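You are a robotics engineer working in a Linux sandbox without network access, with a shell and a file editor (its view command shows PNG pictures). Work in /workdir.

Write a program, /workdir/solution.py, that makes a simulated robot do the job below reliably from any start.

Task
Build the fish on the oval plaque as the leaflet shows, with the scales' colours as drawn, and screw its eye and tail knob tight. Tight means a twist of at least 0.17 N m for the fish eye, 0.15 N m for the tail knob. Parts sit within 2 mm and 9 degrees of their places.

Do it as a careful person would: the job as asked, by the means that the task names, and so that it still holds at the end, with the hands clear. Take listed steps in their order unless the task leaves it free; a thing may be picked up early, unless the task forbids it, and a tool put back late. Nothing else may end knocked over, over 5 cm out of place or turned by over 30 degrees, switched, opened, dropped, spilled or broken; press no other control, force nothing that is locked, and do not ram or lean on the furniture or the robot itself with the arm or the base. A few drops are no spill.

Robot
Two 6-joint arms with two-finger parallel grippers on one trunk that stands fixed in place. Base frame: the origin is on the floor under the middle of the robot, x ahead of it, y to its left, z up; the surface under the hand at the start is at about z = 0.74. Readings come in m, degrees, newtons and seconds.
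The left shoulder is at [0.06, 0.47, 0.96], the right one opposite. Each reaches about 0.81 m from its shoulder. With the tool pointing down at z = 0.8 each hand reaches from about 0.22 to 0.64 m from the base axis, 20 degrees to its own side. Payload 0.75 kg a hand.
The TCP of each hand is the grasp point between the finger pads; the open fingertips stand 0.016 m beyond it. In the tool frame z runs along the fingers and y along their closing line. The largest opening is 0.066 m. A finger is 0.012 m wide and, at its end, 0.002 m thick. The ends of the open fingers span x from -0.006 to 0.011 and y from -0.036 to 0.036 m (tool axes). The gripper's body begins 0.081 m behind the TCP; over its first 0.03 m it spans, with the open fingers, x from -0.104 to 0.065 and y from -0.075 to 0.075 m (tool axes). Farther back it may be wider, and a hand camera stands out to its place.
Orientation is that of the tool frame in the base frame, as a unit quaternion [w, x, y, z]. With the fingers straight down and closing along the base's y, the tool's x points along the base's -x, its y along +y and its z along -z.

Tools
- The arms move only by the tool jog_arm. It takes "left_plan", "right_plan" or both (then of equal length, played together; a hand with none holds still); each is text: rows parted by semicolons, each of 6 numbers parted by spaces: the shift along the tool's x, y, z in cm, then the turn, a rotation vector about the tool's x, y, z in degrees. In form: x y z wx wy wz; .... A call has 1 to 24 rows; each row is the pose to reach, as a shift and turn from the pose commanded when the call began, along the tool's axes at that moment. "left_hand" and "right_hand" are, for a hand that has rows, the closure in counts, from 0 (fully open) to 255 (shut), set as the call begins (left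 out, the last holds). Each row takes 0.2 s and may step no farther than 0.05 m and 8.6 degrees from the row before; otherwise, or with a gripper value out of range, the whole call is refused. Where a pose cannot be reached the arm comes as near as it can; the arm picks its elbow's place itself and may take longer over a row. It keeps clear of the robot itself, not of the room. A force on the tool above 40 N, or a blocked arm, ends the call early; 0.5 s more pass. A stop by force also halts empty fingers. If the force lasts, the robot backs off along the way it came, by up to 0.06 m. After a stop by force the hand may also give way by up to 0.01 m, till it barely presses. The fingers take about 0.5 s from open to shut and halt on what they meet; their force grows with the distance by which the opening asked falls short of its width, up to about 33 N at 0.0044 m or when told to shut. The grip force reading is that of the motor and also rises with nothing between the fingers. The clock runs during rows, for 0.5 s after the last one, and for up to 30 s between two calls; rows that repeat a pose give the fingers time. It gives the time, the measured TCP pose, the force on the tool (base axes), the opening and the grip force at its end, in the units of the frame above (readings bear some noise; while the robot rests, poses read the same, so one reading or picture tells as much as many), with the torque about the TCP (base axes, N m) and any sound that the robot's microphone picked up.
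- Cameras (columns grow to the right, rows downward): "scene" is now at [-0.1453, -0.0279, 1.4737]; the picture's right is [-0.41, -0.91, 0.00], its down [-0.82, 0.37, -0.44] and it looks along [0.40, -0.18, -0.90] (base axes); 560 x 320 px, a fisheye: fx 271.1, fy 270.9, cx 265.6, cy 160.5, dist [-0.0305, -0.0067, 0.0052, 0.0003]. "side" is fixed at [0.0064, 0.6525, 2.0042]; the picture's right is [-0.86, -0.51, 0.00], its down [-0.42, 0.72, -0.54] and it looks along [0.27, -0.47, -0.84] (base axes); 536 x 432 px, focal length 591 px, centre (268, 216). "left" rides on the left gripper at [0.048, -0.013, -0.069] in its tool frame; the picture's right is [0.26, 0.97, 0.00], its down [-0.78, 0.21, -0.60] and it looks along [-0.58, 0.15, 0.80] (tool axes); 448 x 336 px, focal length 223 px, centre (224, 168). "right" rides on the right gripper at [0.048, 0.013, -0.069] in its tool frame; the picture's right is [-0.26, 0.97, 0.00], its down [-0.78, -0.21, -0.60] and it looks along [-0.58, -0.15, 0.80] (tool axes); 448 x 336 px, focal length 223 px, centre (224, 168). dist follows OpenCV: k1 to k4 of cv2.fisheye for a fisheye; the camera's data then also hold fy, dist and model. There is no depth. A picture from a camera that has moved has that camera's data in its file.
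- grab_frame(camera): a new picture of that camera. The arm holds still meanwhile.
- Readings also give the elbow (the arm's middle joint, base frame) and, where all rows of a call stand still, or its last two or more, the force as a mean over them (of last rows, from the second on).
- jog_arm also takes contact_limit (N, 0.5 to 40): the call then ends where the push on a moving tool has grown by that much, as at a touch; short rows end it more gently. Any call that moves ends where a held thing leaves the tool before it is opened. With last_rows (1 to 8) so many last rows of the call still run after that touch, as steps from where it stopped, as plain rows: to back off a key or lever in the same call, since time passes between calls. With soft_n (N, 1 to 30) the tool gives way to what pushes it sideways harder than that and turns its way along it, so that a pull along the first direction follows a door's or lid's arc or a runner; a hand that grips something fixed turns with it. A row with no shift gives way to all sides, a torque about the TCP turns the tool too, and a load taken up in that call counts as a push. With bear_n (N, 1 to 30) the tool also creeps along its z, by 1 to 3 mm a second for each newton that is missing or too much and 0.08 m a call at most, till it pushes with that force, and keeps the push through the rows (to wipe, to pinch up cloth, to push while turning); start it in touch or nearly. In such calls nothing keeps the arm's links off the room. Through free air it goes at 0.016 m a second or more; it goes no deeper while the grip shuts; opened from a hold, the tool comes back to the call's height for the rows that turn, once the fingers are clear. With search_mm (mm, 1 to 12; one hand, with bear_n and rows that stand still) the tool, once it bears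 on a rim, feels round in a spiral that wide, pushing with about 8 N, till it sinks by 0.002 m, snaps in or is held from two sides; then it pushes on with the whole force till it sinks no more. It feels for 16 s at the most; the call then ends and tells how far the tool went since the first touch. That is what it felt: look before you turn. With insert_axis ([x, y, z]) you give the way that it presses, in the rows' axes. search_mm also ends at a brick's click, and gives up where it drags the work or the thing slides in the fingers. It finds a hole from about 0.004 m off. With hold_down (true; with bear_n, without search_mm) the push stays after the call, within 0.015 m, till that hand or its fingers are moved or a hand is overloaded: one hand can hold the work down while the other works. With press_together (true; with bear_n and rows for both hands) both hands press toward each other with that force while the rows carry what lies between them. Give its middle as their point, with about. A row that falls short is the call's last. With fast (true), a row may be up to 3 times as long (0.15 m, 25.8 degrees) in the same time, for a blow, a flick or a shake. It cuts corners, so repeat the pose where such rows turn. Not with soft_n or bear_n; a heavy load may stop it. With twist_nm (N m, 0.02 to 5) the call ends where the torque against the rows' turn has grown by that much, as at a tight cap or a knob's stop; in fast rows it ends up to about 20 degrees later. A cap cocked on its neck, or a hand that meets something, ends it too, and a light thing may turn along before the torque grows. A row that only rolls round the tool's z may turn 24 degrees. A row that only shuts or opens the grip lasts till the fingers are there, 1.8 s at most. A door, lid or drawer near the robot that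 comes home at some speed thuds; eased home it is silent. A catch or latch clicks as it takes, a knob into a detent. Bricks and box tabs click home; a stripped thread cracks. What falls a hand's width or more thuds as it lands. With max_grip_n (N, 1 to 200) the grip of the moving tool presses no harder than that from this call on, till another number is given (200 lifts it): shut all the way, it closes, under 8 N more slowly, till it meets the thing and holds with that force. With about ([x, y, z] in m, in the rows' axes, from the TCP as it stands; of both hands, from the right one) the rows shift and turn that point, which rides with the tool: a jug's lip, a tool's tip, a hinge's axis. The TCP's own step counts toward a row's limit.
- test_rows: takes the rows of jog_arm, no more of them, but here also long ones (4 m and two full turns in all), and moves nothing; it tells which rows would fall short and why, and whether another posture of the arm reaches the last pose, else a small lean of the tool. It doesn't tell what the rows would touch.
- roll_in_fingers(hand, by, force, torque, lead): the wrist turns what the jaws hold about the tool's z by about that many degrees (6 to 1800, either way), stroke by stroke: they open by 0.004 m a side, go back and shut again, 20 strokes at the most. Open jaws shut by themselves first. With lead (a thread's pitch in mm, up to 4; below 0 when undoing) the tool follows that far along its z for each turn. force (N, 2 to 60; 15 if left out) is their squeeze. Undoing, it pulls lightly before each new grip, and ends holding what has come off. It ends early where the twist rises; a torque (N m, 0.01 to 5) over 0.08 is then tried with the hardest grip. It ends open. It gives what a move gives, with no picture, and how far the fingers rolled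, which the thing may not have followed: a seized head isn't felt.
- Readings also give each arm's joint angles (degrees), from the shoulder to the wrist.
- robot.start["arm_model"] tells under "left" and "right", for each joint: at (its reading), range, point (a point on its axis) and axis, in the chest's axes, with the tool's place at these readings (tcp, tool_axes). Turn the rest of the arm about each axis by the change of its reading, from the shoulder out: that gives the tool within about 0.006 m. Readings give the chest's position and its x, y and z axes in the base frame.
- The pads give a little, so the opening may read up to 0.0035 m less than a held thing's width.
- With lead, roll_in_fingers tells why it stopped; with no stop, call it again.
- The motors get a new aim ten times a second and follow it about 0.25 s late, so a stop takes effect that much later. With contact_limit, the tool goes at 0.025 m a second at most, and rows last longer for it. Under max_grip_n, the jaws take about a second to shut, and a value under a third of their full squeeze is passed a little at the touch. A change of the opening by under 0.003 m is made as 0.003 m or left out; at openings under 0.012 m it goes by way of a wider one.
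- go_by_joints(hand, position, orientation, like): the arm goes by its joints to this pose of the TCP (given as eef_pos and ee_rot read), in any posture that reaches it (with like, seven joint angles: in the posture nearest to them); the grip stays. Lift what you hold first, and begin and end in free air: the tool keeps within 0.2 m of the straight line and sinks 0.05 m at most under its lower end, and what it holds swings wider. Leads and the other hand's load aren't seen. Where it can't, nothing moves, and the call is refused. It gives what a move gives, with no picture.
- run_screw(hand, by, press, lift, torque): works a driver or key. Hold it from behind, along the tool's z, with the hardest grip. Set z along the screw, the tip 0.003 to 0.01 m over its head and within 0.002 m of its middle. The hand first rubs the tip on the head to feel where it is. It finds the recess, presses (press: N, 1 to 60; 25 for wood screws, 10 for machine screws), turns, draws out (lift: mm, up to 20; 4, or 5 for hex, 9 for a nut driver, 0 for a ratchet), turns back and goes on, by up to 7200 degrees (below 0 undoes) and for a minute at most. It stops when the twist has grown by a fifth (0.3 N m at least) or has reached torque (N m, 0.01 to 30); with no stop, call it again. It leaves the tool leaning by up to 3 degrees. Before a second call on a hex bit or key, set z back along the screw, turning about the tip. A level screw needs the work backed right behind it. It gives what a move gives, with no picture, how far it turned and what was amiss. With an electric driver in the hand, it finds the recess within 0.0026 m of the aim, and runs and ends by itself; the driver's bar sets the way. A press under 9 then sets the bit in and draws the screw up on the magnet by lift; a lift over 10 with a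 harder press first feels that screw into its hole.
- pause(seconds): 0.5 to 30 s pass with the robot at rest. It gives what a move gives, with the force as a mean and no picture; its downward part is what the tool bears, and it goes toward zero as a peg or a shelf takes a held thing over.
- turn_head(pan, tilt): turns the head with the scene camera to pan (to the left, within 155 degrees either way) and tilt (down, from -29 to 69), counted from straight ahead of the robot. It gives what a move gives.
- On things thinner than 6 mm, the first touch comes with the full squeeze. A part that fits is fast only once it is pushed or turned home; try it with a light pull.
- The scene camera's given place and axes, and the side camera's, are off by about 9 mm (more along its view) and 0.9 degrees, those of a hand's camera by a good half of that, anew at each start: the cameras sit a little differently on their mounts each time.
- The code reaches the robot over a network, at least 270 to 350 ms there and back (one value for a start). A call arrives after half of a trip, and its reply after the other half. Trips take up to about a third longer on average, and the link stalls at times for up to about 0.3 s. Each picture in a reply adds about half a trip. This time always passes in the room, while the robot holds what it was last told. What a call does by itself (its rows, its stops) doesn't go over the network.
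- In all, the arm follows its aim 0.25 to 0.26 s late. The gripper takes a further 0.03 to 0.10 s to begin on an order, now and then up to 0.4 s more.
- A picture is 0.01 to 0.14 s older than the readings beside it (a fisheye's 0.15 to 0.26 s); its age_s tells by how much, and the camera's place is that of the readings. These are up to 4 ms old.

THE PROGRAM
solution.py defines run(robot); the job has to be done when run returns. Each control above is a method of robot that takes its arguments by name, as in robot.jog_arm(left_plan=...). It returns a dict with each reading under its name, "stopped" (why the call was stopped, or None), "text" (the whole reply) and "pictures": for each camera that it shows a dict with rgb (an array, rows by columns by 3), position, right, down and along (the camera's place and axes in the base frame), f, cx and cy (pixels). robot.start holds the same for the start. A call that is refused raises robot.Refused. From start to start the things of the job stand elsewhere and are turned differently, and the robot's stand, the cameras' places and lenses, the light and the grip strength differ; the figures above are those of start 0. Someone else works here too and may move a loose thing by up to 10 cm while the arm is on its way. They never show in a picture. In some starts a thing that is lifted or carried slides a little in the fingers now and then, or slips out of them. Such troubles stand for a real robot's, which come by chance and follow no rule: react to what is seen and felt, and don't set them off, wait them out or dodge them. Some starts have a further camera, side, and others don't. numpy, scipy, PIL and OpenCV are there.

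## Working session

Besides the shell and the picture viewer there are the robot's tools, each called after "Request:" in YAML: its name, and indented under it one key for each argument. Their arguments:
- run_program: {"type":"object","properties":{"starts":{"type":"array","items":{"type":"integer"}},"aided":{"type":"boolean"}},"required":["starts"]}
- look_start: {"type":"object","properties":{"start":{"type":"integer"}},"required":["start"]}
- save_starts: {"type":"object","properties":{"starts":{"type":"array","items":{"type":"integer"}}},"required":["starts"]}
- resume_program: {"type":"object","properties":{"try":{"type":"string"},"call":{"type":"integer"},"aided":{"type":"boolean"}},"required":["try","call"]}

Start 0 reads:
time: 0.0
left_eef_pos: [0.3178, 0.1546, 1.0604]
left_ee_rot: [-0.005, 0.002, 1.0, 0.006]
left_wrist_force: [0.7, 0.3, -0.1]
left_ft_torque: [0.03, 0.05, 0.0]
left_width: 0.0659
left_gripper_force: 0.0
left_joint angles: [50.8, 10.1, 0.0, 77.1, 0.0, 93.8, 50.5]
left_elbow: [0.13, 0.384, 1.2451]
right_eef_pos: [0.3357, -0.1062, 1.0199]
right_ee_rot: [-0.005, -0.003, 1.0, -0.006]
right_wrist_force: [0.2, 0.2, 0.8]
right_ft_torque: [-0.01, 0.01, 0.01]
right_width: 0.0659
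right_gripper_force: 0.0
right_joint angles: [52.8, 20.2, 0.0, 70.0, 0.1, 90.7, 52.5]
right_elbow: [0.156, -0.343, 1.2209]
chest position: [0.0, -0.0, 0.9599]
chest axes: [[1.0, 0.0, 0.0], [0.0, 1.0, 0.0], [0.0, 0.0, 1.0]]
head pan, tilt: [-24.3, 63.9]
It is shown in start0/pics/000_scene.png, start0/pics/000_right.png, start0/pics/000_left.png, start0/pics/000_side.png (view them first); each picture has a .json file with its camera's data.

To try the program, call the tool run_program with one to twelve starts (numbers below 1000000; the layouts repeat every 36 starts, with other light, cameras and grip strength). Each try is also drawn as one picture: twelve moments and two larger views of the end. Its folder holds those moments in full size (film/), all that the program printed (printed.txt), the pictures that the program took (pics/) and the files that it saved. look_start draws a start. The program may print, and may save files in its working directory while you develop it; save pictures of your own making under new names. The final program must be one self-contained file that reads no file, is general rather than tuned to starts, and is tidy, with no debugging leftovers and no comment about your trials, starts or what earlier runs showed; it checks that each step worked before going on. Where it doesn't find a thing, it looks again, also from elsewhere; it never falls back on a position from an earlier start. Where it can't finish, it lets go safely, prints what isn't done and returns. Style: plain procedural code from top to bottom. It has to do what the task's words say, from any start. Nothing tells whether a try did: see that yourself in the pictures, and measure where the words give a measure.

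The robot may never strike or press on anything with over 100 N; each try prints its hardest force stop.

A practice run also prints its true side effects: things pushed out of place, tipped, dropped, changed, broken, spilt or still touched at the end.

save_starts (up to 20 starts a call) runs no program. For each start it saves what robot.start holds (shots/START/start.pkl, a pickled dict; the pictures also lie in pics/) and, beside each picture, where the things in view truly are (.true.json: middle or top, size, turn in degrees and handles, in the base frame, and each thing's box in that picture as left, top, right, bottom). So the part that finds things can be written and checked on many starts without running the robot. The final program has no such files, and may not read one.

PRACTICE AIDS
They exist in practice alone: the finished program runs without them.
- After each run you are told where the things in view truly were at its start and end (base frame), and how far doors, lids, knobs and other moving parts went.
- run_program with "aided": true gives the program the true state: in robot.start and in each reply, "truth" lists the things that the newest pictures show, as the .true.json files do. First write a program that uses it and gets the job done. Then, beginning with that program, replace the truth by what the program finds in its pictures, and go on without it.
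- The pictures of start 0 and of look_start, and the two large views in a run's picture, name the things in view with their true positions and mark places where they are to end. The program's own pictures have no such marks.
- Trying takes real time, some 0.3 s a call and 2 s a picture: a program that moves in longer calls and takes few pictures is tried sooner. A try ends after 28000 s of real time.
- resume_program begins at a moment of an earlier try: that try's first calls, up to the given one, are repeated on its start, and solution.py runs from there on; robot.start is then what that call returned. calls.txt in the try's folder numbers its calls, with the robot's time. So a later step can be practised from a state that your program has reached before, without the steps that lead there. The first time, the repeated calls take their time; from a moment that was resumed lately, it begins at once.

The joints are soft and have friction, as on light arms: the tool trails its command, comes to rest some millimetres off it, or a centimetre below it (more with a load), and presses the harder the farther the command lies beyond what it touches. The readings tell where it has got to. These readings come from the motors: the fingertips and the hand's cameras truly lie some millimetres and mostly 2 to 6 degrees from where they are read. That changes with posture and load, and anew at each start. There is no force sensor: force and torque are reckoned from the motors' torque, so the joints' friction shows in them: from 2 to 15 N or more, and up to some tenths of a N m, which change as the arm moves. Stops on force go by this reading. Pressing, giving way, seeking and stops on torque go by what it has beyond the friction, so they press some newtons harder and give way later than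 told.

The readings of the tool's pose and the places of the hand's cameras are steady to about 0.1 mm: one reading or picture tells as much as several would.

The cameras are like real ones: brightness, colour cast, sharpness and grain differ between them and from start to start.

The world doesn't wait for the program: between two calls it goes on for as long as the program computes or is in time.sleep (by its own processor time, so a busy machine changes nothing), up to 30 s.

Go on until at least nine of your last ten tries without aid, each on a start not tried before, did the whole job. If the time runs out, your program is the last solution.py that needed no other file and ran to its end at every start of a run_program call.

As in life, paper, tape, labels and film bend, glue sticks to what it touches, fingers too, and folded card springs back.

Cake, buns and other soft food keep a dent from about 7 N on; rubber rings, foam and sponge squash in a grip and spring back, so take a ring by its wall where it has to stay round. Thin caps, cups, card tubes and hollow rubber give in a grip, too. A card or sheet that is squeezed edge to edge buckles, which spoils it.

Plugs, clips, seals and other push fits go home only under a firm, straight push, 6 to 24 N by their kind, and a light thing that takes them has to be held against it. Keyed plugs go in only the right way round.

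```bash
cd /workdir; ls -laR . | head -50; cat start0/pics/*.json; nproc; free -g; python3 -c "import cv2, scipy, numpy; print(cv2.__version__, scipy.__version__, numpy.__version__)"; pip list 2>/dev/null
```

```text
.:
total 16
drwxr-xr-x  4 agent agent 4096 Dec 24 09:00 .
drwxr-xr-x 22 root  root  4096 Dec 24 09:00 ..
drwxr-xr-x  2 agent agent 4096 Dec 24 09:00 pics
drwxr-xr-x  3 agent agent 4096 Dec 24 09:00 start0

./pics:
total 8
drwxr-xr-x 2 agent agent 4096 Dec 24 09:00 .
drwxr-xr-x 4 agent agent 4096 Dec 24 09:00 ..

./start0:
total 12
drwxr-xr-x 3 agent agent 4096 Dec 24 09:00 .
drwxr-xr-x 4 agent agent 4096 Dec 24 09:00 ..
drwxr-xr-x 2 agent agent 4096 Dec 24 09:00 pics

./start0/pics:
total 1148
drwxr-xr-x 2 agent agent   4096 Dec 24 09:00 .
drwxr-xr-x 3 agent agent   4096 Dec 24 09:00 ..
-rw-r--r-- 1 agent agent    193 Jan  1  1970 000_left.json
-rw-r--r-- 1 agent agent 196080 Jan  1  1970 000_left.png
-rw-r--r-- 1 agent agent    199 Jan  1  1970 000_right.json
-rw-r--r-- 1 agent agent 266037 Jan  1  1970 000_right.png
-rw-r--r-- 1 agent agent    278 Jan  1  1970 000_scene.json
-rw-r--r-- 1 agent agent 289204 Jan  1  1970 000_scene.png
-rw-r--r-- 1 agent agent    198 Jan  1  1970 000_side.json
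-rw-r--r-- 1 agent agent 397094 Jan  1  1970 000_side.png
{"position": [0.2705, 0.1416, 1.1296], "right": [-0.2521, 0.9676, 0.0143], "down": [0.782, 0.195, 0.592], "along": [0.57, 0.1605, -0.8058], "f": 223.3, "cx": 224.0, "cy": 168.0, "age_s": 0.033}{"position": [0.2897, -0.0934, 1.089], "right": [0.2523, 0.9675, -0.0149], "down": [0.7821, -0.1949, 0.5919], "along": [0.5697, -0.161, -0.8059], "f": 223.3, "cx": 224.0, "cy": 168.0, "age_s": 0.035}{"position": [-0.1453, -0.0279, 1.4737], "right": [-0.4111, -0.9116, 0.0], "down": [-0.8184, 0.3691, -0.4404], "along": [0.4015, -0.1811, -0.8978], "f": 271.1, "cx": 265.6, "cy": 160.5, "fy": 270.9, "dist": [-0.0305, -0.0067, 0.0052, 0.0003], "model": "fisheye", "age_s": 0.248}{"position": [0.0064, 0.6525, 2.0042], "right": [-0.8628, -0.5055, 0.0], "down": [-0.4244, 0.7245, -0.5431], "along": [0.2745, -0.4686, -0.8396], "f": 591.0, "cx": 268.0, "cy": 216.0, "age_s": 0.03}2
               total        used        free      shared  buff/cache   available
Mem:               3           0           3           0           0           3
Swap:              0           0           0
4.12.0 1.16.1 2.3.5
```

View /workdir/start0/pics/000_scene.png

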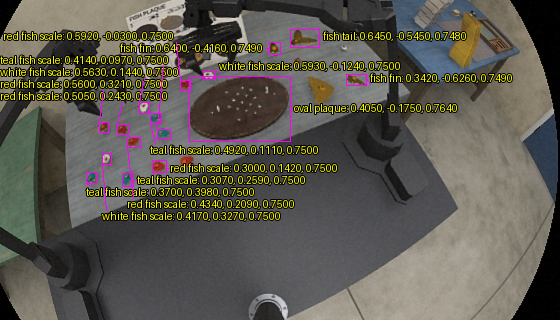

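View /workdir/start0/pics/000_right.png

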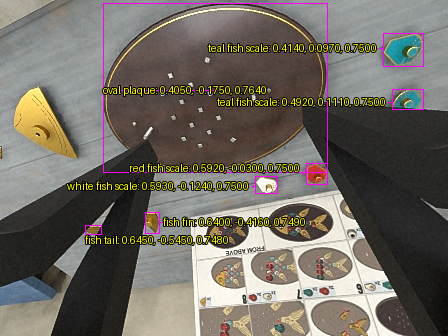

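View /workdir/start0/pics/000_left.png

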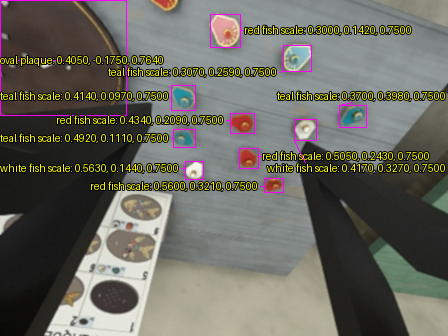

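View /workdir/start0/pics/000_side.png

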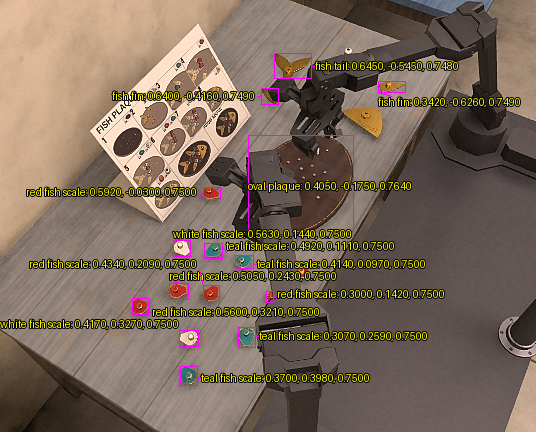

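Request:
save_starts:
  starts: [0,1,2,3,4,5,6,7,8,9,10,11,12,13,14,15,16,17,18,19]

```text
shots/0: start.pkl, pics/000_scene.true.json, pics/000_right.true.json, pics/000_left.true.json, pics/000_side.true.json
shots/1: start.pkl, pics/000_scene.true.json, pics/000_right.true.json, pics/000_left.true.json, pics/000_side.true.json
shots/2: start.pkl, pics/000_scene.true.json, pics/000_right.true.json, pics/000_left.true.json, pics/000_side.true.json
shots/3: start.pkl, pics/000_scene.true.json, pics/000_right.true.json, pics/000_left.true.json, pics/000_side.true.json
shots/4: start.pkl, pics/000_scene.true.json, pics/000_right.true.json, pics/000_left.true.json, pics/000_side.true.json
shots/5: start.pkl, pics/000_scene.true.json, pics/000_right.true.json, pics/000_left.true.json, pics/000_side.true.json
shots/6: start.pkl, pics/000_scene.true.json, pics/000_right.true.json, pics/000_left.true.json, pics/000_side.true.json
shots/7: start.pkl, pics/000_scene.true.json, pics/000_right.true.json, pics/000_left.true.json, pics/000_side.true.json
shots/8: start.pkl, pics/000_scene.true.json, pics/000_right.true.json, pics/000_left.true.json, pics/000_side.true.json
shots/9: start.pkl, pics/000_scene.true.json, pics/000_right.true.json, pics/000_left.true.json, pics/000_side.true.json
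shots/10: start.pkl, pics/000_scene.true.json, pics/000_right.true.json, pics/000_left.true.json, pics/000_side.true.json
shots/11: start.pkl, pics/000_scene.true.json, pics/000_right.true.json, pics/000_left.true.json, pics/000_side.true.json
shots/12: start.pkl, pics/000_scene.true.json, pics/000_right.true.json, pics/000_left.true.json, pics/000_side.true.json
shots/13: start.pkl, pics/000_scene.true.json, pics/000_right.true.json, pics/000_left.true.json, pics/000_side.true.json
shots/14: start.pkl, pics/000_scene.true.json, pics/000_right.true.json, pics/000_left.true.json, pics/000_side.true.json
shots/15: start.pkl, pics/000_scene.true.json, pics/000_right.true.json, pics/000_left.true.json, pics/000_side.true.json
shots/16: start.pkl, pics/000_scene.true.json, pics/000_right.true.json, pics/000_left.true.json, pics/000_side.true.json
shots/17: start.pkl, pics/000_scene.true.json, pics/000_right.true.json, pics/000_left.true.json, pics/000_side.true.json
shots/18: start.pkl, pics/000_scene.true.json, pics/000_right.true.json, pics/000_left.true.json, pics/000_side.true.json
shots/19: start.pkl, pics/000_scene.true.json, pics/000_right.true.json, pics/000_left.true.json, pics/000_side.true.json
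```

```bash
cd /workdir; ls -R shots | head -40; cat shots/0/pics/*.true.json; python3 -c "
import pickle
d=pickle.load(open('shots/0/start.pkl','rb'))
for k,v in d.items():
    if k!='pictures': print(k,v)
for c,p in d['pictures'].items(): print(c,{k:(v if k!='rgb' else v.shape) for k,v in p.items()})
"
```

```text
shots:
0
1
10
11
12
13
14
15
16
17
18
19
2
3
4
5
6
7
8
9

shots/0:
pics
start.pkl

shots/0/pics:
000_left.json
000_left.png
000_left.true.json
000_right.json
000_right.png
000_right.true.json
000_scene.json
000_scene.png
000_scene.true.json
000_side.json
000_side.png
000_side.true.json

{"time_s": 0.0, "things": [{"name": "oval plaque", "centre": [0.405, -0.175, 0.764], "size": [0.35, 0.249, 0.048], "yaw": -92.0, "tilt": 0, "foot_top_z": [0.74, 0.788], "box": [0, 0, 126, 115]}, {"name": "fish tail", "centre": [0.645, -0.545, 0.748], "size": [0.104, 0.116, 0.016], "yaw": 109.0, "tilt": 0, "foot_top_z": [0.74, 0.756]}, {"name": "fish fin", "centre": [0.64, -0.416, 0.749], "size": [0.076, 0.036, 0.018], "yaw": -16.0, "tilt": 0, "foot_top_z": [0.74, 0.758]}, {"name": "fish fin", "centre": [0.342, -0.626, 0.749], "size": [0.076, 0.036, 0.018], "yaw": -139.0, "tilt": 0, "foot_top_z": [0.74, 0.758]}, {"name": "teal fish scale", "centre": [0.307, 0.259, 0.75], "size": [0.043, 0.039, 0.021], "yaw": 129.0, "tilt": 0, "foot_top_z": [0.74, 0.761], "box": [283, 45, 311, 71]}, {"name": "red fish scale", "centre": [0.505, 0.243, 0.75], "size": [0.043, 0.039, 0.021], "yaw": -140.0, "tilt": 0, "foot_top_z": [0.74, 0.761], "box": [239, 148, 258, 168]}, {"name": "red fish scale", "centre": [0.56, 0.321, 0.75], "size": [0.043, 0.039, 0.021], "yaw": -23.0, "tilt": 0, "foot_top_z": [0.74, 0.761], "box": [264, 178, 283, 192]}, {"name": "white fish scale", "centre": [0.593, -0.124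, 0.75], "size": [0.043, 0.039, 0.021], "yaw": -141.0, "tilt": 0, "foot_top_z": [0.74, 0.761]}, {"name": "teal fish scale", "centre": [0.492, 0.111, 0.75], "size": [0.043, 0.039, 0.021], "yaw": 59.0, "tilt": 0, "foot_top_z": [0.74, 0.761], "box": [173, 129, 195, 147]}, {"name": "white fish scale", "centre": [0.563, 0.144, 0.75], "size": [0.043, 0.039, 0.021], "yaw": 166.0, "tilt": 0, "foot_top_z": [0.74, 0.761], "box": [185, 161, 203, 179]}, {"name": "teal fish scale", "centre": [0.37, 0.398, 0.75], "size": [0.043, 0.039, 0.021], "yaw": -22.0, "tilt": 0, "foot_top_z": [0.74, 0.761], "box": [339, 105, 366, 127]}, {"name": "red fish scale", "centre": [0.3, 0.142, 0.75], "size": [0.043, 0.039, 0.021], "yaw": -115.0, "tilt": 0, "foot_top_z": [0.74, 0.761], "box": [210, 14, 240, 47]}, {"name": "red fish scale", "centre": [0.434, 0.209, 0.75], "size": [0.043, 0.039, 0.021], "yaw": -85.0, "tilt": 0, "foot_top_z": [0.74, 0.761], "box": [230, 113, 254, 133]}, {"name": "teal fish scale", "centre": [0.414, 0.097, 0.75], "size": [0.043, 0.039, 0.021], "yaw": -119.0, "tilt": 0, "foot_top_z": [0.74, 0.761], "box": [171, 85, 195, 110]}, {"name": "red fish scale", "centre": [0.592, -0.03, 0.75], "size": [0.043, 0.039, 0.021], "yaw": -164.0, "tilt": 0, "foot_top_z": [0.74, 0.761]}, {"name": "white fish scale", "centre": [0.417, 0.327, 0.75], "size": [0.043, 0.039, 0.021], "yaw": 22.0, "tilt": 0, "foot_top_z": [0.74, 0.761], "box": [294, 119, 316, 140]}]}{"time_s": 0.0, "things": [{"name": "oval plaque", "centre": [0.405, -0.175, 0.764], "size": [0.35, 0.249, 0.048], "yaw": -92.0, "tilt": 0, "foot_top_z": [0.74, 0.788], "box": [103, 3, 327, 172]}, {"name": "fish tail", "centre": [0.645, -0.545, 0.748], "size": [0.104, 0.116, 0.016], "yaw": 109.0, "tilt": 0, "foot_top_z": [0.74, 0.756], "box":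 [85, 225, 101, 234]}, {"name": "fish fin", "centre": [0.64, -0.416, 0.749], "size": [0.076, 0.036, 0.018], "yaw": -16.0, "tilt": 0, "foot_top_z": [0.74, 0.758], "box": [145, 212, 159, 233]}, {"name": "fish fin", "centre": [0.342, -0.626, 0.749], "size": [0.076, 0.036, 0.018], "yaw": -139.0, "tilt": 0, "foot_top_z": [0.74, 0.758]}, {"name": "teal fish scale", "centre": [0.307, 0.259, 0.75], "size": [0.043, 0.039, 0.021], "yaw": 129.0, "tilt": 0, "foot_top_z": [0.74, 0.761]}, {"name": "red fish scale", "centre": [0.505, 0.243, 0.75], "size": [0.043, 0.039, 0.021], "yaw": -140.0, "tilt": 0, "foot_top_z": [0.74, 0.761]}, {"name": "red fish scale", "centre": [0.56, 0.321, 0.75], "size": [0.043, 0.039, 0.021], "yaw": -23.0, "tilt": 0, "foot_top_z": [0.74, 0.761]}, {"name": "white fish scale", "centre": [0.593, -0.124, 0.75], "size": [0.043, 0.039, 0.021], "yaw": -141.0, "tilt": 0, "foot_top_z": [0.74, 0.761], "box": [255, 176, 277, 193]}, {"name": "teal fish scale", "centre": [0.492, 0.111, 0.75], "size": [0.043, 0.039, 0.021], "yaw": 59.0, "tilt": 0, "foot_top_z": [0.74, 0.761], "box": [392, 89, 423, 109]}, {"name": "white fish scale", "centre": [0.563, 0.144, 0.75], "size": [0.043, 0.039, 0.021], "yaw": 166.0, "tilt": 0, "foot_top_z": [0.74, 0.761]}, {"name": "teal fish scale", "centre": [0.37, 0.398, 0.75], "size": [0.043, 0.039, 0.021], "yaw": -22.0, "tilt": 0, "foot_top_z": [0.74, 0.761]}, {"name": "red fish scale", "centre": [0.3, 0.142, 0.75], "size": [0.043, 0.039, 0.021], "yaw": -115.0, "tilt": 0, "foot_top_z": [0.74, 0.761]}, {"name": "red fish scale", "centre": [0.434, 0.209, 0.75], "size": [0.043, 0.039, 0.021], "yaw": -85.0, "tilt": 0, "foot_top_z": [0.74, 0.761]}, {"name": "teal fish scale", "centre": [0.414, 0.097, 0.75], "size": [0.043, 0.039, 0.021], "yaw": -119.0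, "tilt": 0, "foot_top_z": [0.74, 0.761], "box": [383, 33, 423, 66]}, {"name": "red fish scale", "centre": [0.592, -0.03, 0.75], "size": [0.043, 0.039, 0.021], "yaw": -164.0, "tilt": 0, "foot_top_z": [0.74, 0.761], "box": [306, 163, 327, 184]}, {"name": "white fish scale", "centre": [0.417, 0.327, 0.75], "size": [0.043, 0.039, 0.021], "yaw": 22.0, "tilt": 0, "foot_top_z": [0.74, 0.761]}]}{"time_s": 0.0, "things": [{"name": "oval plaque", "centre": [0.405, -0.175, 0.764], "size": [0.35, 0.249, 0.048], "yaw": -92.0, "tilt": 0, "foot_top_z": [0.74, 0.788], "box": [189, 76, 290, 141]}, {"name": "fish tail", "centre": [0.645, -0.545, 0.748], "size": [0.104, 0.116, 0.016], "yaw": 109.0, "tilt": 0, "foot_top_z": [0.74, 0.756], "box": [290, 29, 319, 47]}, {"name": "fish fin", "centre": [0.64, -0.416, 0.749], "size": [0.076, 0.036, 0.018], "yaw": -16.0, "tilt": 0, "foot_top_z": [0.74, 0.758], "box": [269, 42, 280, 54]}, {"name": "fish fin", "centre": [0.342, -0.626, 0.749], "size": [0.076, 0.036, 0.018], "yaw": -139.0, "tilt": 0, "foot_top_z": [0.74, 0.758], "box": [346, 74, 366, 85]}, {"name": "teal fish scale", "centre": [0.307, 0.259, 0.75], "size": [0.043, 0.039, 0.021], "yaw": 129.0, "tilt": 0, "foot_top_z": [0.74, 0.761], "box": [122, 173, 133, 186]}, {"name": "red fish scale", "centre": [0.505, 0.243, 0.75], "size": [0.043, 0.039, 0.021], "yaw": -140.0, "tilt": 0, "foot_top_z": [0.74, 0.761], "box": [117, 124, 128, 134]}, {"name": "red fish scale", "centre": [0.56, 0.321, 0.75], "size": [0.043, 0.039, 0.021], "yaw": -23.0, "tilt": 0, "foot_top_z": [0.74, 0.761], "box": [99, 122, 108, 132]}, {"name": "white fish scale", "centre": [0.593, -0.124, 0.75], "size": [0.043, 0.039, 0.021], "yaw": -141.0, "tilt": 0, "foot_top_z": [0.74, 0.761], "box": [203, 71, 215, 79]}, {"name":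 "teal fish scale", "centre": [0.492, 0.111, 0.75], "size": [0.043, 0.039, 0.021], "yaw": 59.0, "tilt": 0, "foot_top_z": [0.74, 0.761], "box": [150, 113, 161, 123]}, {"name": "white fish scale", "centre": [0.563, 0.144, 0.75], "size": [0.043, 0.039, 0.021], "yaw": 166.0, "tilt": 0, "foot_top_z": [0.74, 0.761], "box": [139, 102, 149, 113]}, {"name": "teal fish scale", "centre": [0.37, 0.398, 0.75], "size": [0.043, 0.039, 0.021], "yaw": -22.0, "tilt": 0, "foot_top_z": [0.74, 0.761], "box": [86, 172, 96, 183]}, {"name": "red fish scale", "centre": [0.3, 0.142, 0.75], "size": [0.043, 0.039, 0.021], "yaw": -115.0, "tilt": 0, "foot_top_z": [0.74, 0.761], "box": [152, 160, 166, 172]}, {"name": "red fish scale", "centre": [0.434, 0.209, 0.75], "size": [0.043, 0.039, 0.021], "yaw": -85.0, "tilt": 0, "foot_top_z": [0.74, 0.761], "box": [127, 137, 140, 147]}, {"name": "teal fish scale", "centre": [0.414, 0.097, 0.75], "size": [0.043, 0.039, 0.021], "yaw": -119.0, "tilt": 0, "foot_top_z": [0.74, 0.761], "box": [157, 129, 170, 139]}, {"name": "red fish scale", "centre": [0.592, -0.03, 0.75], "size": [0.043, 0.039, 0.021], "yaw": -164.0, "tilt": 0, "foot_top_z": [0.74, 0.761], "box": [180, 80, 190, 90]}, {"name": "white fish scale", "centre": [0.417, 0.327, 0.75], "size": [0.043, 0.039, 0.021], "yaw": 22.0, "tilt": 0, "foot_top_z": [0.74, 0.761], "box": [102, 153, 111, 164]}]}{"time_s": 0.0, "things": [{"name": "oval plaque", "centre": [0.405, -0.175, 0.764], "size": [0.35, 0.249, 0.048], "yaw": -92.0, "tilt": 0, "foot_top_z": [0.74, 0.788], "box": [248, 135, 353, 237]}, {"name": "fish tail", "centre": [0.645, -0.545, 0.748], "size": [0.104, 0.116, 0.016], "yaw": 109.0, "tilt": 0, "foot_top_z": [0.74, 0.756], "box": [274, 53, 311, 78]}, {"name": "fish fin", "centre": [0.64, -0.416, 0.749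], "size": [0.076, 0.036, 0.018], "yaw": -16.0, "tilt": 0, "foot_top_z": [0.74, 0.758], "box": [261, 88, 278, 104]}, {"name": "fish fin", "centre": [0.342, -0.626, 0.749], "size": [0.076, 0.036, 0.018], "yaw": -139.0, "tilt": 0, "foot_top_z": [0.74, 0.758], "box": [378, 81, 405, 92]}, {"name": "teal fish scale", "centre": [0.307, 0.259, 0.75], "size": [0.043, 0.039, 0.021], "yaw": 129.0, "tilt": 0, "foot_top_z": [0.74, 0.761], "box": [238, 327, 255, 347]}, {"name": "red fish scale", "centre": [0.505, 0.243, 0.75], "size": [0.043, 0.039, 0.021], "yaw": -140.0, "tilt": 0, "foot_top_z": [0.74, 0.761], "box": [169, 283, 188, 299]}, {"name": "red fish scale", "centre": [0.56, 0.321, 0.75], "size": [0.043, 0.039, 0.021], "yaw": -23.0, "tilt": 0, "foot_top_z": [0.74, 0.761], "box": [132, 298, 148, 314]}, {"name": "white fish scale", "centre": [0.593, -0.124, 0.75], "size": [0.043, 0.039, 0.021], "yaw": -141.0, "tilt": 0, "foot_top_z": [0.74, 0.761]}, {"name": "teal fish scale", "centre": [0.492, 0.111, 0.75], "size": [0.043, 0.039, 0.021], "yaw": 59.0, "tilt": 0, "foot_top_z": [0.74, 0.761], "box": [204, 243, 222, 258]}, {"name": "white fish scale", "centre": [0.563, 0.144, 0.75], "size": [0.043, 0.039, 0.021], "yaw": 166.0, "tilt": 0, "foot_top_z": [0.74, 0.761], "box": [173, 240, 190, 256]}, {"name": "teal fish scale", "centre": [0.37, 0.398, 0.75], "size": [0.043, 0.039, 0.021], "yaw": -22.0, "tilt": 0, "foot_top_z": [0.74, 0.761], "box": [180, 366, 197, 385]}, {"name": "red fish scale", "centre": [0.3, 0.142, 0.75], "size": [0.043, 0.039, 0.021], "yaw": -115.0, "tilt": 0, "foot_top_z": [0.74, 0.761], "box": [266, 291, 273, 302]}, {"name": "red fish scale", "centre": [0.434, 0.209, 0.75], "size": [0.043, 0.039, 0.021], "yaw": -85.0, "tilt": 0, "foot_top_z": [0.74, 0.761], "box":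 [203, 285, 219, 301]}, {"name": "teal fish scale", "centre": [0.414, 0.097, 0.75], "size": [0.043, 0.039, 0.021], "yaw": -119.0, "tilt": 0, "foot_top_z": [0.74, 0.761], "box": [235, 255, 253, 268]}, {"name": "red fish scale", "centre": [0.592, -0.03, 0.75], "size": [0.043, 0.039, 0.021], "yaw": -164.0, "tilt": 0, "foot_top_z": [0.74, 0.761], "box": [203, 187, 220, 199]}, {"name": "white fish scale", "centre": [0.417, 0.327, 0.75], "size": [0.043, 0.039, 0.021], "yaw": 22.0, "tilt": 0, "foot_top_z": [0.74, 0.761], "box": [179, 330, 198, 346]}]}stopped None
text time: 0.0
left_eef_pos: [0.3178, 0.1546, 1.0604]
left_ee_rot: [-0.005, 0.002, 1.0, 0.006]
left_wrist_force: [0.7, 0.3, -0.1]
left_ft_torque: [0.03, 0.05, 0.0]
left_width: 0.0659
left_gripper_force: 0.0
left_joint angles: [50.8, 10.1, 0.0, 77.1, 0.0, 93.8, 50.5]
left_elbow: [0.13, 0.384, 1.2451]
right_eef_pos: [0.3357, -0.1062, 1.0199]
right_ee_rot: [-0.005, -0.003, 1.0, -0.006]
right_wrist_force: [0.2, 0.2, 0.8]
right_ft_torque: [-0.01, 0.01, 0.01]
right_width: 0.0659
right_gripper_force: 0.0
right_joint angles: [52.8, 20.2, 0.0, 70.0, 0.1, 90.7, 52.5]
right_elbow: [0.156, -0.343, 1.2209]
chest position: [0.0, -0.0, 0.9599]
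chest axes: [[1.0, 0.0, 0.0], [0.0, 1.0, 0.0], [0.0, 0.0, 1.0]]
head pan, tilt: [-24.3, 63.9]
time 0.0
left_eef_pos [0.3178, 0.1546, 1.0604]
left_ee_rot [-0.005, 0.002, 1.0, 0.006]
left_wrist_force [0.7, 0.3, -0.1]
left_ft_torque [0.03, 0.05, 0.0]
left_width 0.0659
left_gripper_force 0.0
left_joint angles [50.8, 10.1, 0.0, 77.1, 0.0, 93.8, 50.5]
left_elbow [0.13, 0.384, 1.2451]
right_eef_pos [0.3357, -0.1062, 1.0199]
right_ee_rot [-0.005, -0.003, 1.0, -0.006]
right_wrist_force [0.2, 0.2, 0.8]
right_ft_torque [-0.01, 0.01, 0.01]
right_width 0.0659
right_gripper_force 0.0
right_joint angles [52.8, 20.2, 0.0, 70.0, 0.1, 90.7, 52.5]
right_elbow [0.156, -0.343, 1.2209]
chest position [0.0, -0.0, 0.9599]
chest axes [[1.0, 0.0, 0.0], [0.0, 1.0, 0.0], [0.0, 0.0, 1.0]]
head pan, tilt [-24.3, 63.9]
arm_model {'left': {'at': [50.75, 10.07, 0.0, 77.05, 0.0, 93.85, 50.54], 'range': [[-175.0, 175.0], [-104.0, 70.0], [0.0, 0.0], [2.0, 178.0], [-175.0, 175.0], [-105.0, 126.0], [-175.0, 175.0]], 'point': [[0.06, 0.47, -0.0481], [0.06, 0.47, 0.0], [0.06, 0.47, 0.0], [0.1303, 0.384, 0.285], [0.2566, 0.2293, 0.295], [0.3198, 0.1519, 0.3001], [0.3187, 0.1533, 0.1953]], 'axis': [[0.0, 0.0, -1.0], [0.7744, 0.6326, 0.0], [0.0, 0.0, 0.0], [0.7744, 0.6326, 0.0], [-0.6318, 0.7735, -0.0503], [0.7744, 0.6326, 0.0], [0.0107, -0.013, 0.9999]], 'slides': [False, False, False, False, False, False, False], 'tcp': [0.3178, 0.1546, 0.1003], 'tool_axes': [[-0.9999, 0.0029, 0.0099], [0.003, 0.9999, 0.013], [-0.0099, 0.013, -0.9999]]}, 'right': {'at': [52.82, 20.24, 0.0, 70.02, 0.06, 90.68, 52.48], 'range': [[-175.0, 175.0], [-104.0, 70.0], [0.0, 0.0], [2.0, 178.0], [-175.0, 175.0], [-105.0, 126.0], [-175.0, 175.0]], 'point': [[0.06, -0.47, -0.048], [0.06, -0.47, 0.0], [0.06, -0.47, 0.0], [0.1565, -0.3428, 0.2609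], [0.2774, -0.1834, 0.26], [0.3378, -0.1038, 0.2595], [0.3367, -0.1051, 0.1548]], 'axis': [[0.0, 0.0, 1.0], [-0.7968, 0.6043, 0.0], [0.0, 0.0, 0.0], [-0.7968, 0.6043, 0.0], [0.6043, 0.7967, -0.0046], [-0.7967, 0.6043, 0.0011], [-0.0108, -0.0124, -0.9999]], 'slides': [False, False, False, False, False, False, False], 'tcp': [0.3357, -0.1062, 0.0598], 'tool_axes': [[-0.9999, -0.005, 0.0101], [-0.0052, 0.9999, -0.0123], [-0.01, -0.0124, -0.9999]]}}
scene {'position': array([-0.1453, -0.0279,  1.4737]), 'right': array([-0.4111, -0.9116,  0.    ]), 'down': array([-0.8184,  0.3691, -0.4404]), 'along': array([ 0.4015, -0.1811, -0.8978]), 'f': 271.1, 'cx': 265.6, 'cy': 160.5, 'fy': 270.9, 'dist': array([-0.0305, -0.0067,  0.0052,  0.0003]), 'model': 'fisheye', 'age_s': 0.248, 'rgb': (320, 560, 3)}
right {'position': array([ 0.2897, -0.0934,  1.089 ]), 'right': array([ 0.2523,  0.9675, -0.0149]), 'down': array([ 0.7821, -0.1949,  0.5919]), 'along': array([ 0.5697, -0.161 , -0.8059]), 'f': 223.3, 'cx': 224.0, 'cy': 168.0, 'age_s': 0.035, 'rgb': (336, 448, 3)}
left {'position': array([0.2705, 0.1416, 1.1296]), 'right': array([-0.2521,  0.9676,  0.0143]), 'down': array([0.782, 0.195, 0.592]), 'along': array([ 0.57  ,  0.1605, -0.8058]), 'f': 223.3, 'cx': 224.0, 'cy': 168.0, 'age_s': 0.033, 'rgb': (336, 448, 3)}
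side {'position': array([0.0064, 0.6525, 2.0042]), 'right': array([-0.8628, -0.5055,  0.    ]), 'down': array([-0.4244,  0.7245, -0.5431]), 'along': array([ 0.2745, -0.4686, -0.8396]), 'f': 591.0, 'cx': 268.0, 'cy': 216.0, 'age_s': 0.03, 'rgb': (432, 536, 3)}
```

Request:
save_starts:
  starts: [20,21,22,23,24,25,26,27,28,29,30,31,32,33,34,35]

```text
shots/20: start.pkl, pics/000_scene.true.json, pics/000_right.true.json, pics/000_left.true.json, pics/000_side.true.json
shots/21: start.pkl, pics/000_scene.true.json, pics/000_right.true.json, pics/000_left.true.json, pics/000_side.true.json
shots/22: start.pkl, pics/000_scene.true.json, pics/000_right.true.json, pics/000_left.true.json, pics/000_side.true.json
shots/23: start.pkl, pics/000_scene.true.json, pics/000_right.true.json, pics/000_left.true.json, pics/000_side.true.json
shots/24: start.pkl, pics/000_scene.true.json, pics/000_right.true.json, pics/000_left.true.json, pics/000_side.true.json
shots/25: start.pkl, pics/000_scene.true.json, pics/000_right.true.json, pics/000_left.true.json, pics/000_side.true.json
shots/26: start.pkl, pics/000_scene.true.json, pics/000_right.true.json, pics/000_left.true.json, pics/000_side.true.json
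shots/27: start.pkl, pics/000_scene.true.json, pics/000_right.true.json, pics/000_left.true.json, pics/000_side.true.json
shots/28: start.pkl, pics/000_scene.true.json, pics/000_right.true.json, pics/000_left.true.json, pics/000_side.true.json
shots/29: start.pkl, pics/000_scene.true.json, pics/000_right.true.json, pics/000_left.true.json, pics/000_side.true.json
shots/30: start.pkl, pics/000_scene.true.json, pics/000_right.true.json, pics/000_left.true.json, pics/000_side.true.json
shots/31: start.pkl, pics/000_scene.true.json, pics/000_right.true.json, pics/000_left.true.json, pics/000_side.true.json
shots/32: start.pkl, pics/000_scene.true.json, pics/000_right.true.json, pics/000_left.true.json, pics/000_side.true.json
shots/33: start.pkl, pics/000_scene.true.json, pics/000_right.true.json, pics/000_left.true.json, pics/000_side.true.json
shots/34: start.pkl, pics/000_scene.true.json, pics/000_right.true.json, pics/000_left.true.json, pics/000_side.true.json
shots/35: start.pkl, pics/000_scene.true.json, pics/000_right.true.json, pics/000_left.true.json, pics/000_side.true.json
```

```bash
cd /workdir; mkdir -p v; cat > mont.py <<'E'
import cv2, numpy as np, sys
def mont(ims, cols, out, scale=1.0, labels=None):
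    ims=[cv2.imread(i) if isinstance(i,str) else i for i in ims]
    if scale!=1: ims=[cv2.resize(i,None,fx=scale,fy=scale,interpolation=cv2.INTER_CUBIC if scale>1 else cv2.INTER_AREA) for i in ims]
    h=max(i.shape[0] for i in ims); w=max(i.shape[1] for i in ims)
    rows=(len(ims)+cols-1)//cols
    M=np.zeros((rows*h,cols*w,3),np.uint8)
    for k,i in enumerate(ims):
        if i.ndim==2: i=cv2.cvtColor(i,cv2.COLOR_GRAY2BGR)
        r,c=divmod(k,cols); M[r*h:r*h+i.shape[0],c*w:c*w+i.shape[1]]=i
        if labels: cv2.putText(M,str(labels[k]),(c*w+3,r*h+14),cv2.FONT_HERSHEY_SIMPLEX,0.5,(0,255,255),1)
    cv2.imwrite(out,M)
if __name__=='__main__':
    mont(sys.argv[4:],int(sys.argv[2]),sys.argv[1],float(sys.argv[3]),[s[-24:] for s in sys.argv[4:]])
E
python3 mont.py v/a.png 3 1 shots/{0,1,2,3,4,5,6,7,8}/pics/000_side.png
python3 mont.py v/b.png 3 1 shots/{0,1,2,3,4,5,6,7,8,9,10,11}/pics/000_scene.png
python3 mont.py v/c.png 1 3 shots/0/pics/000_right.png
```

```text
(no output)
```

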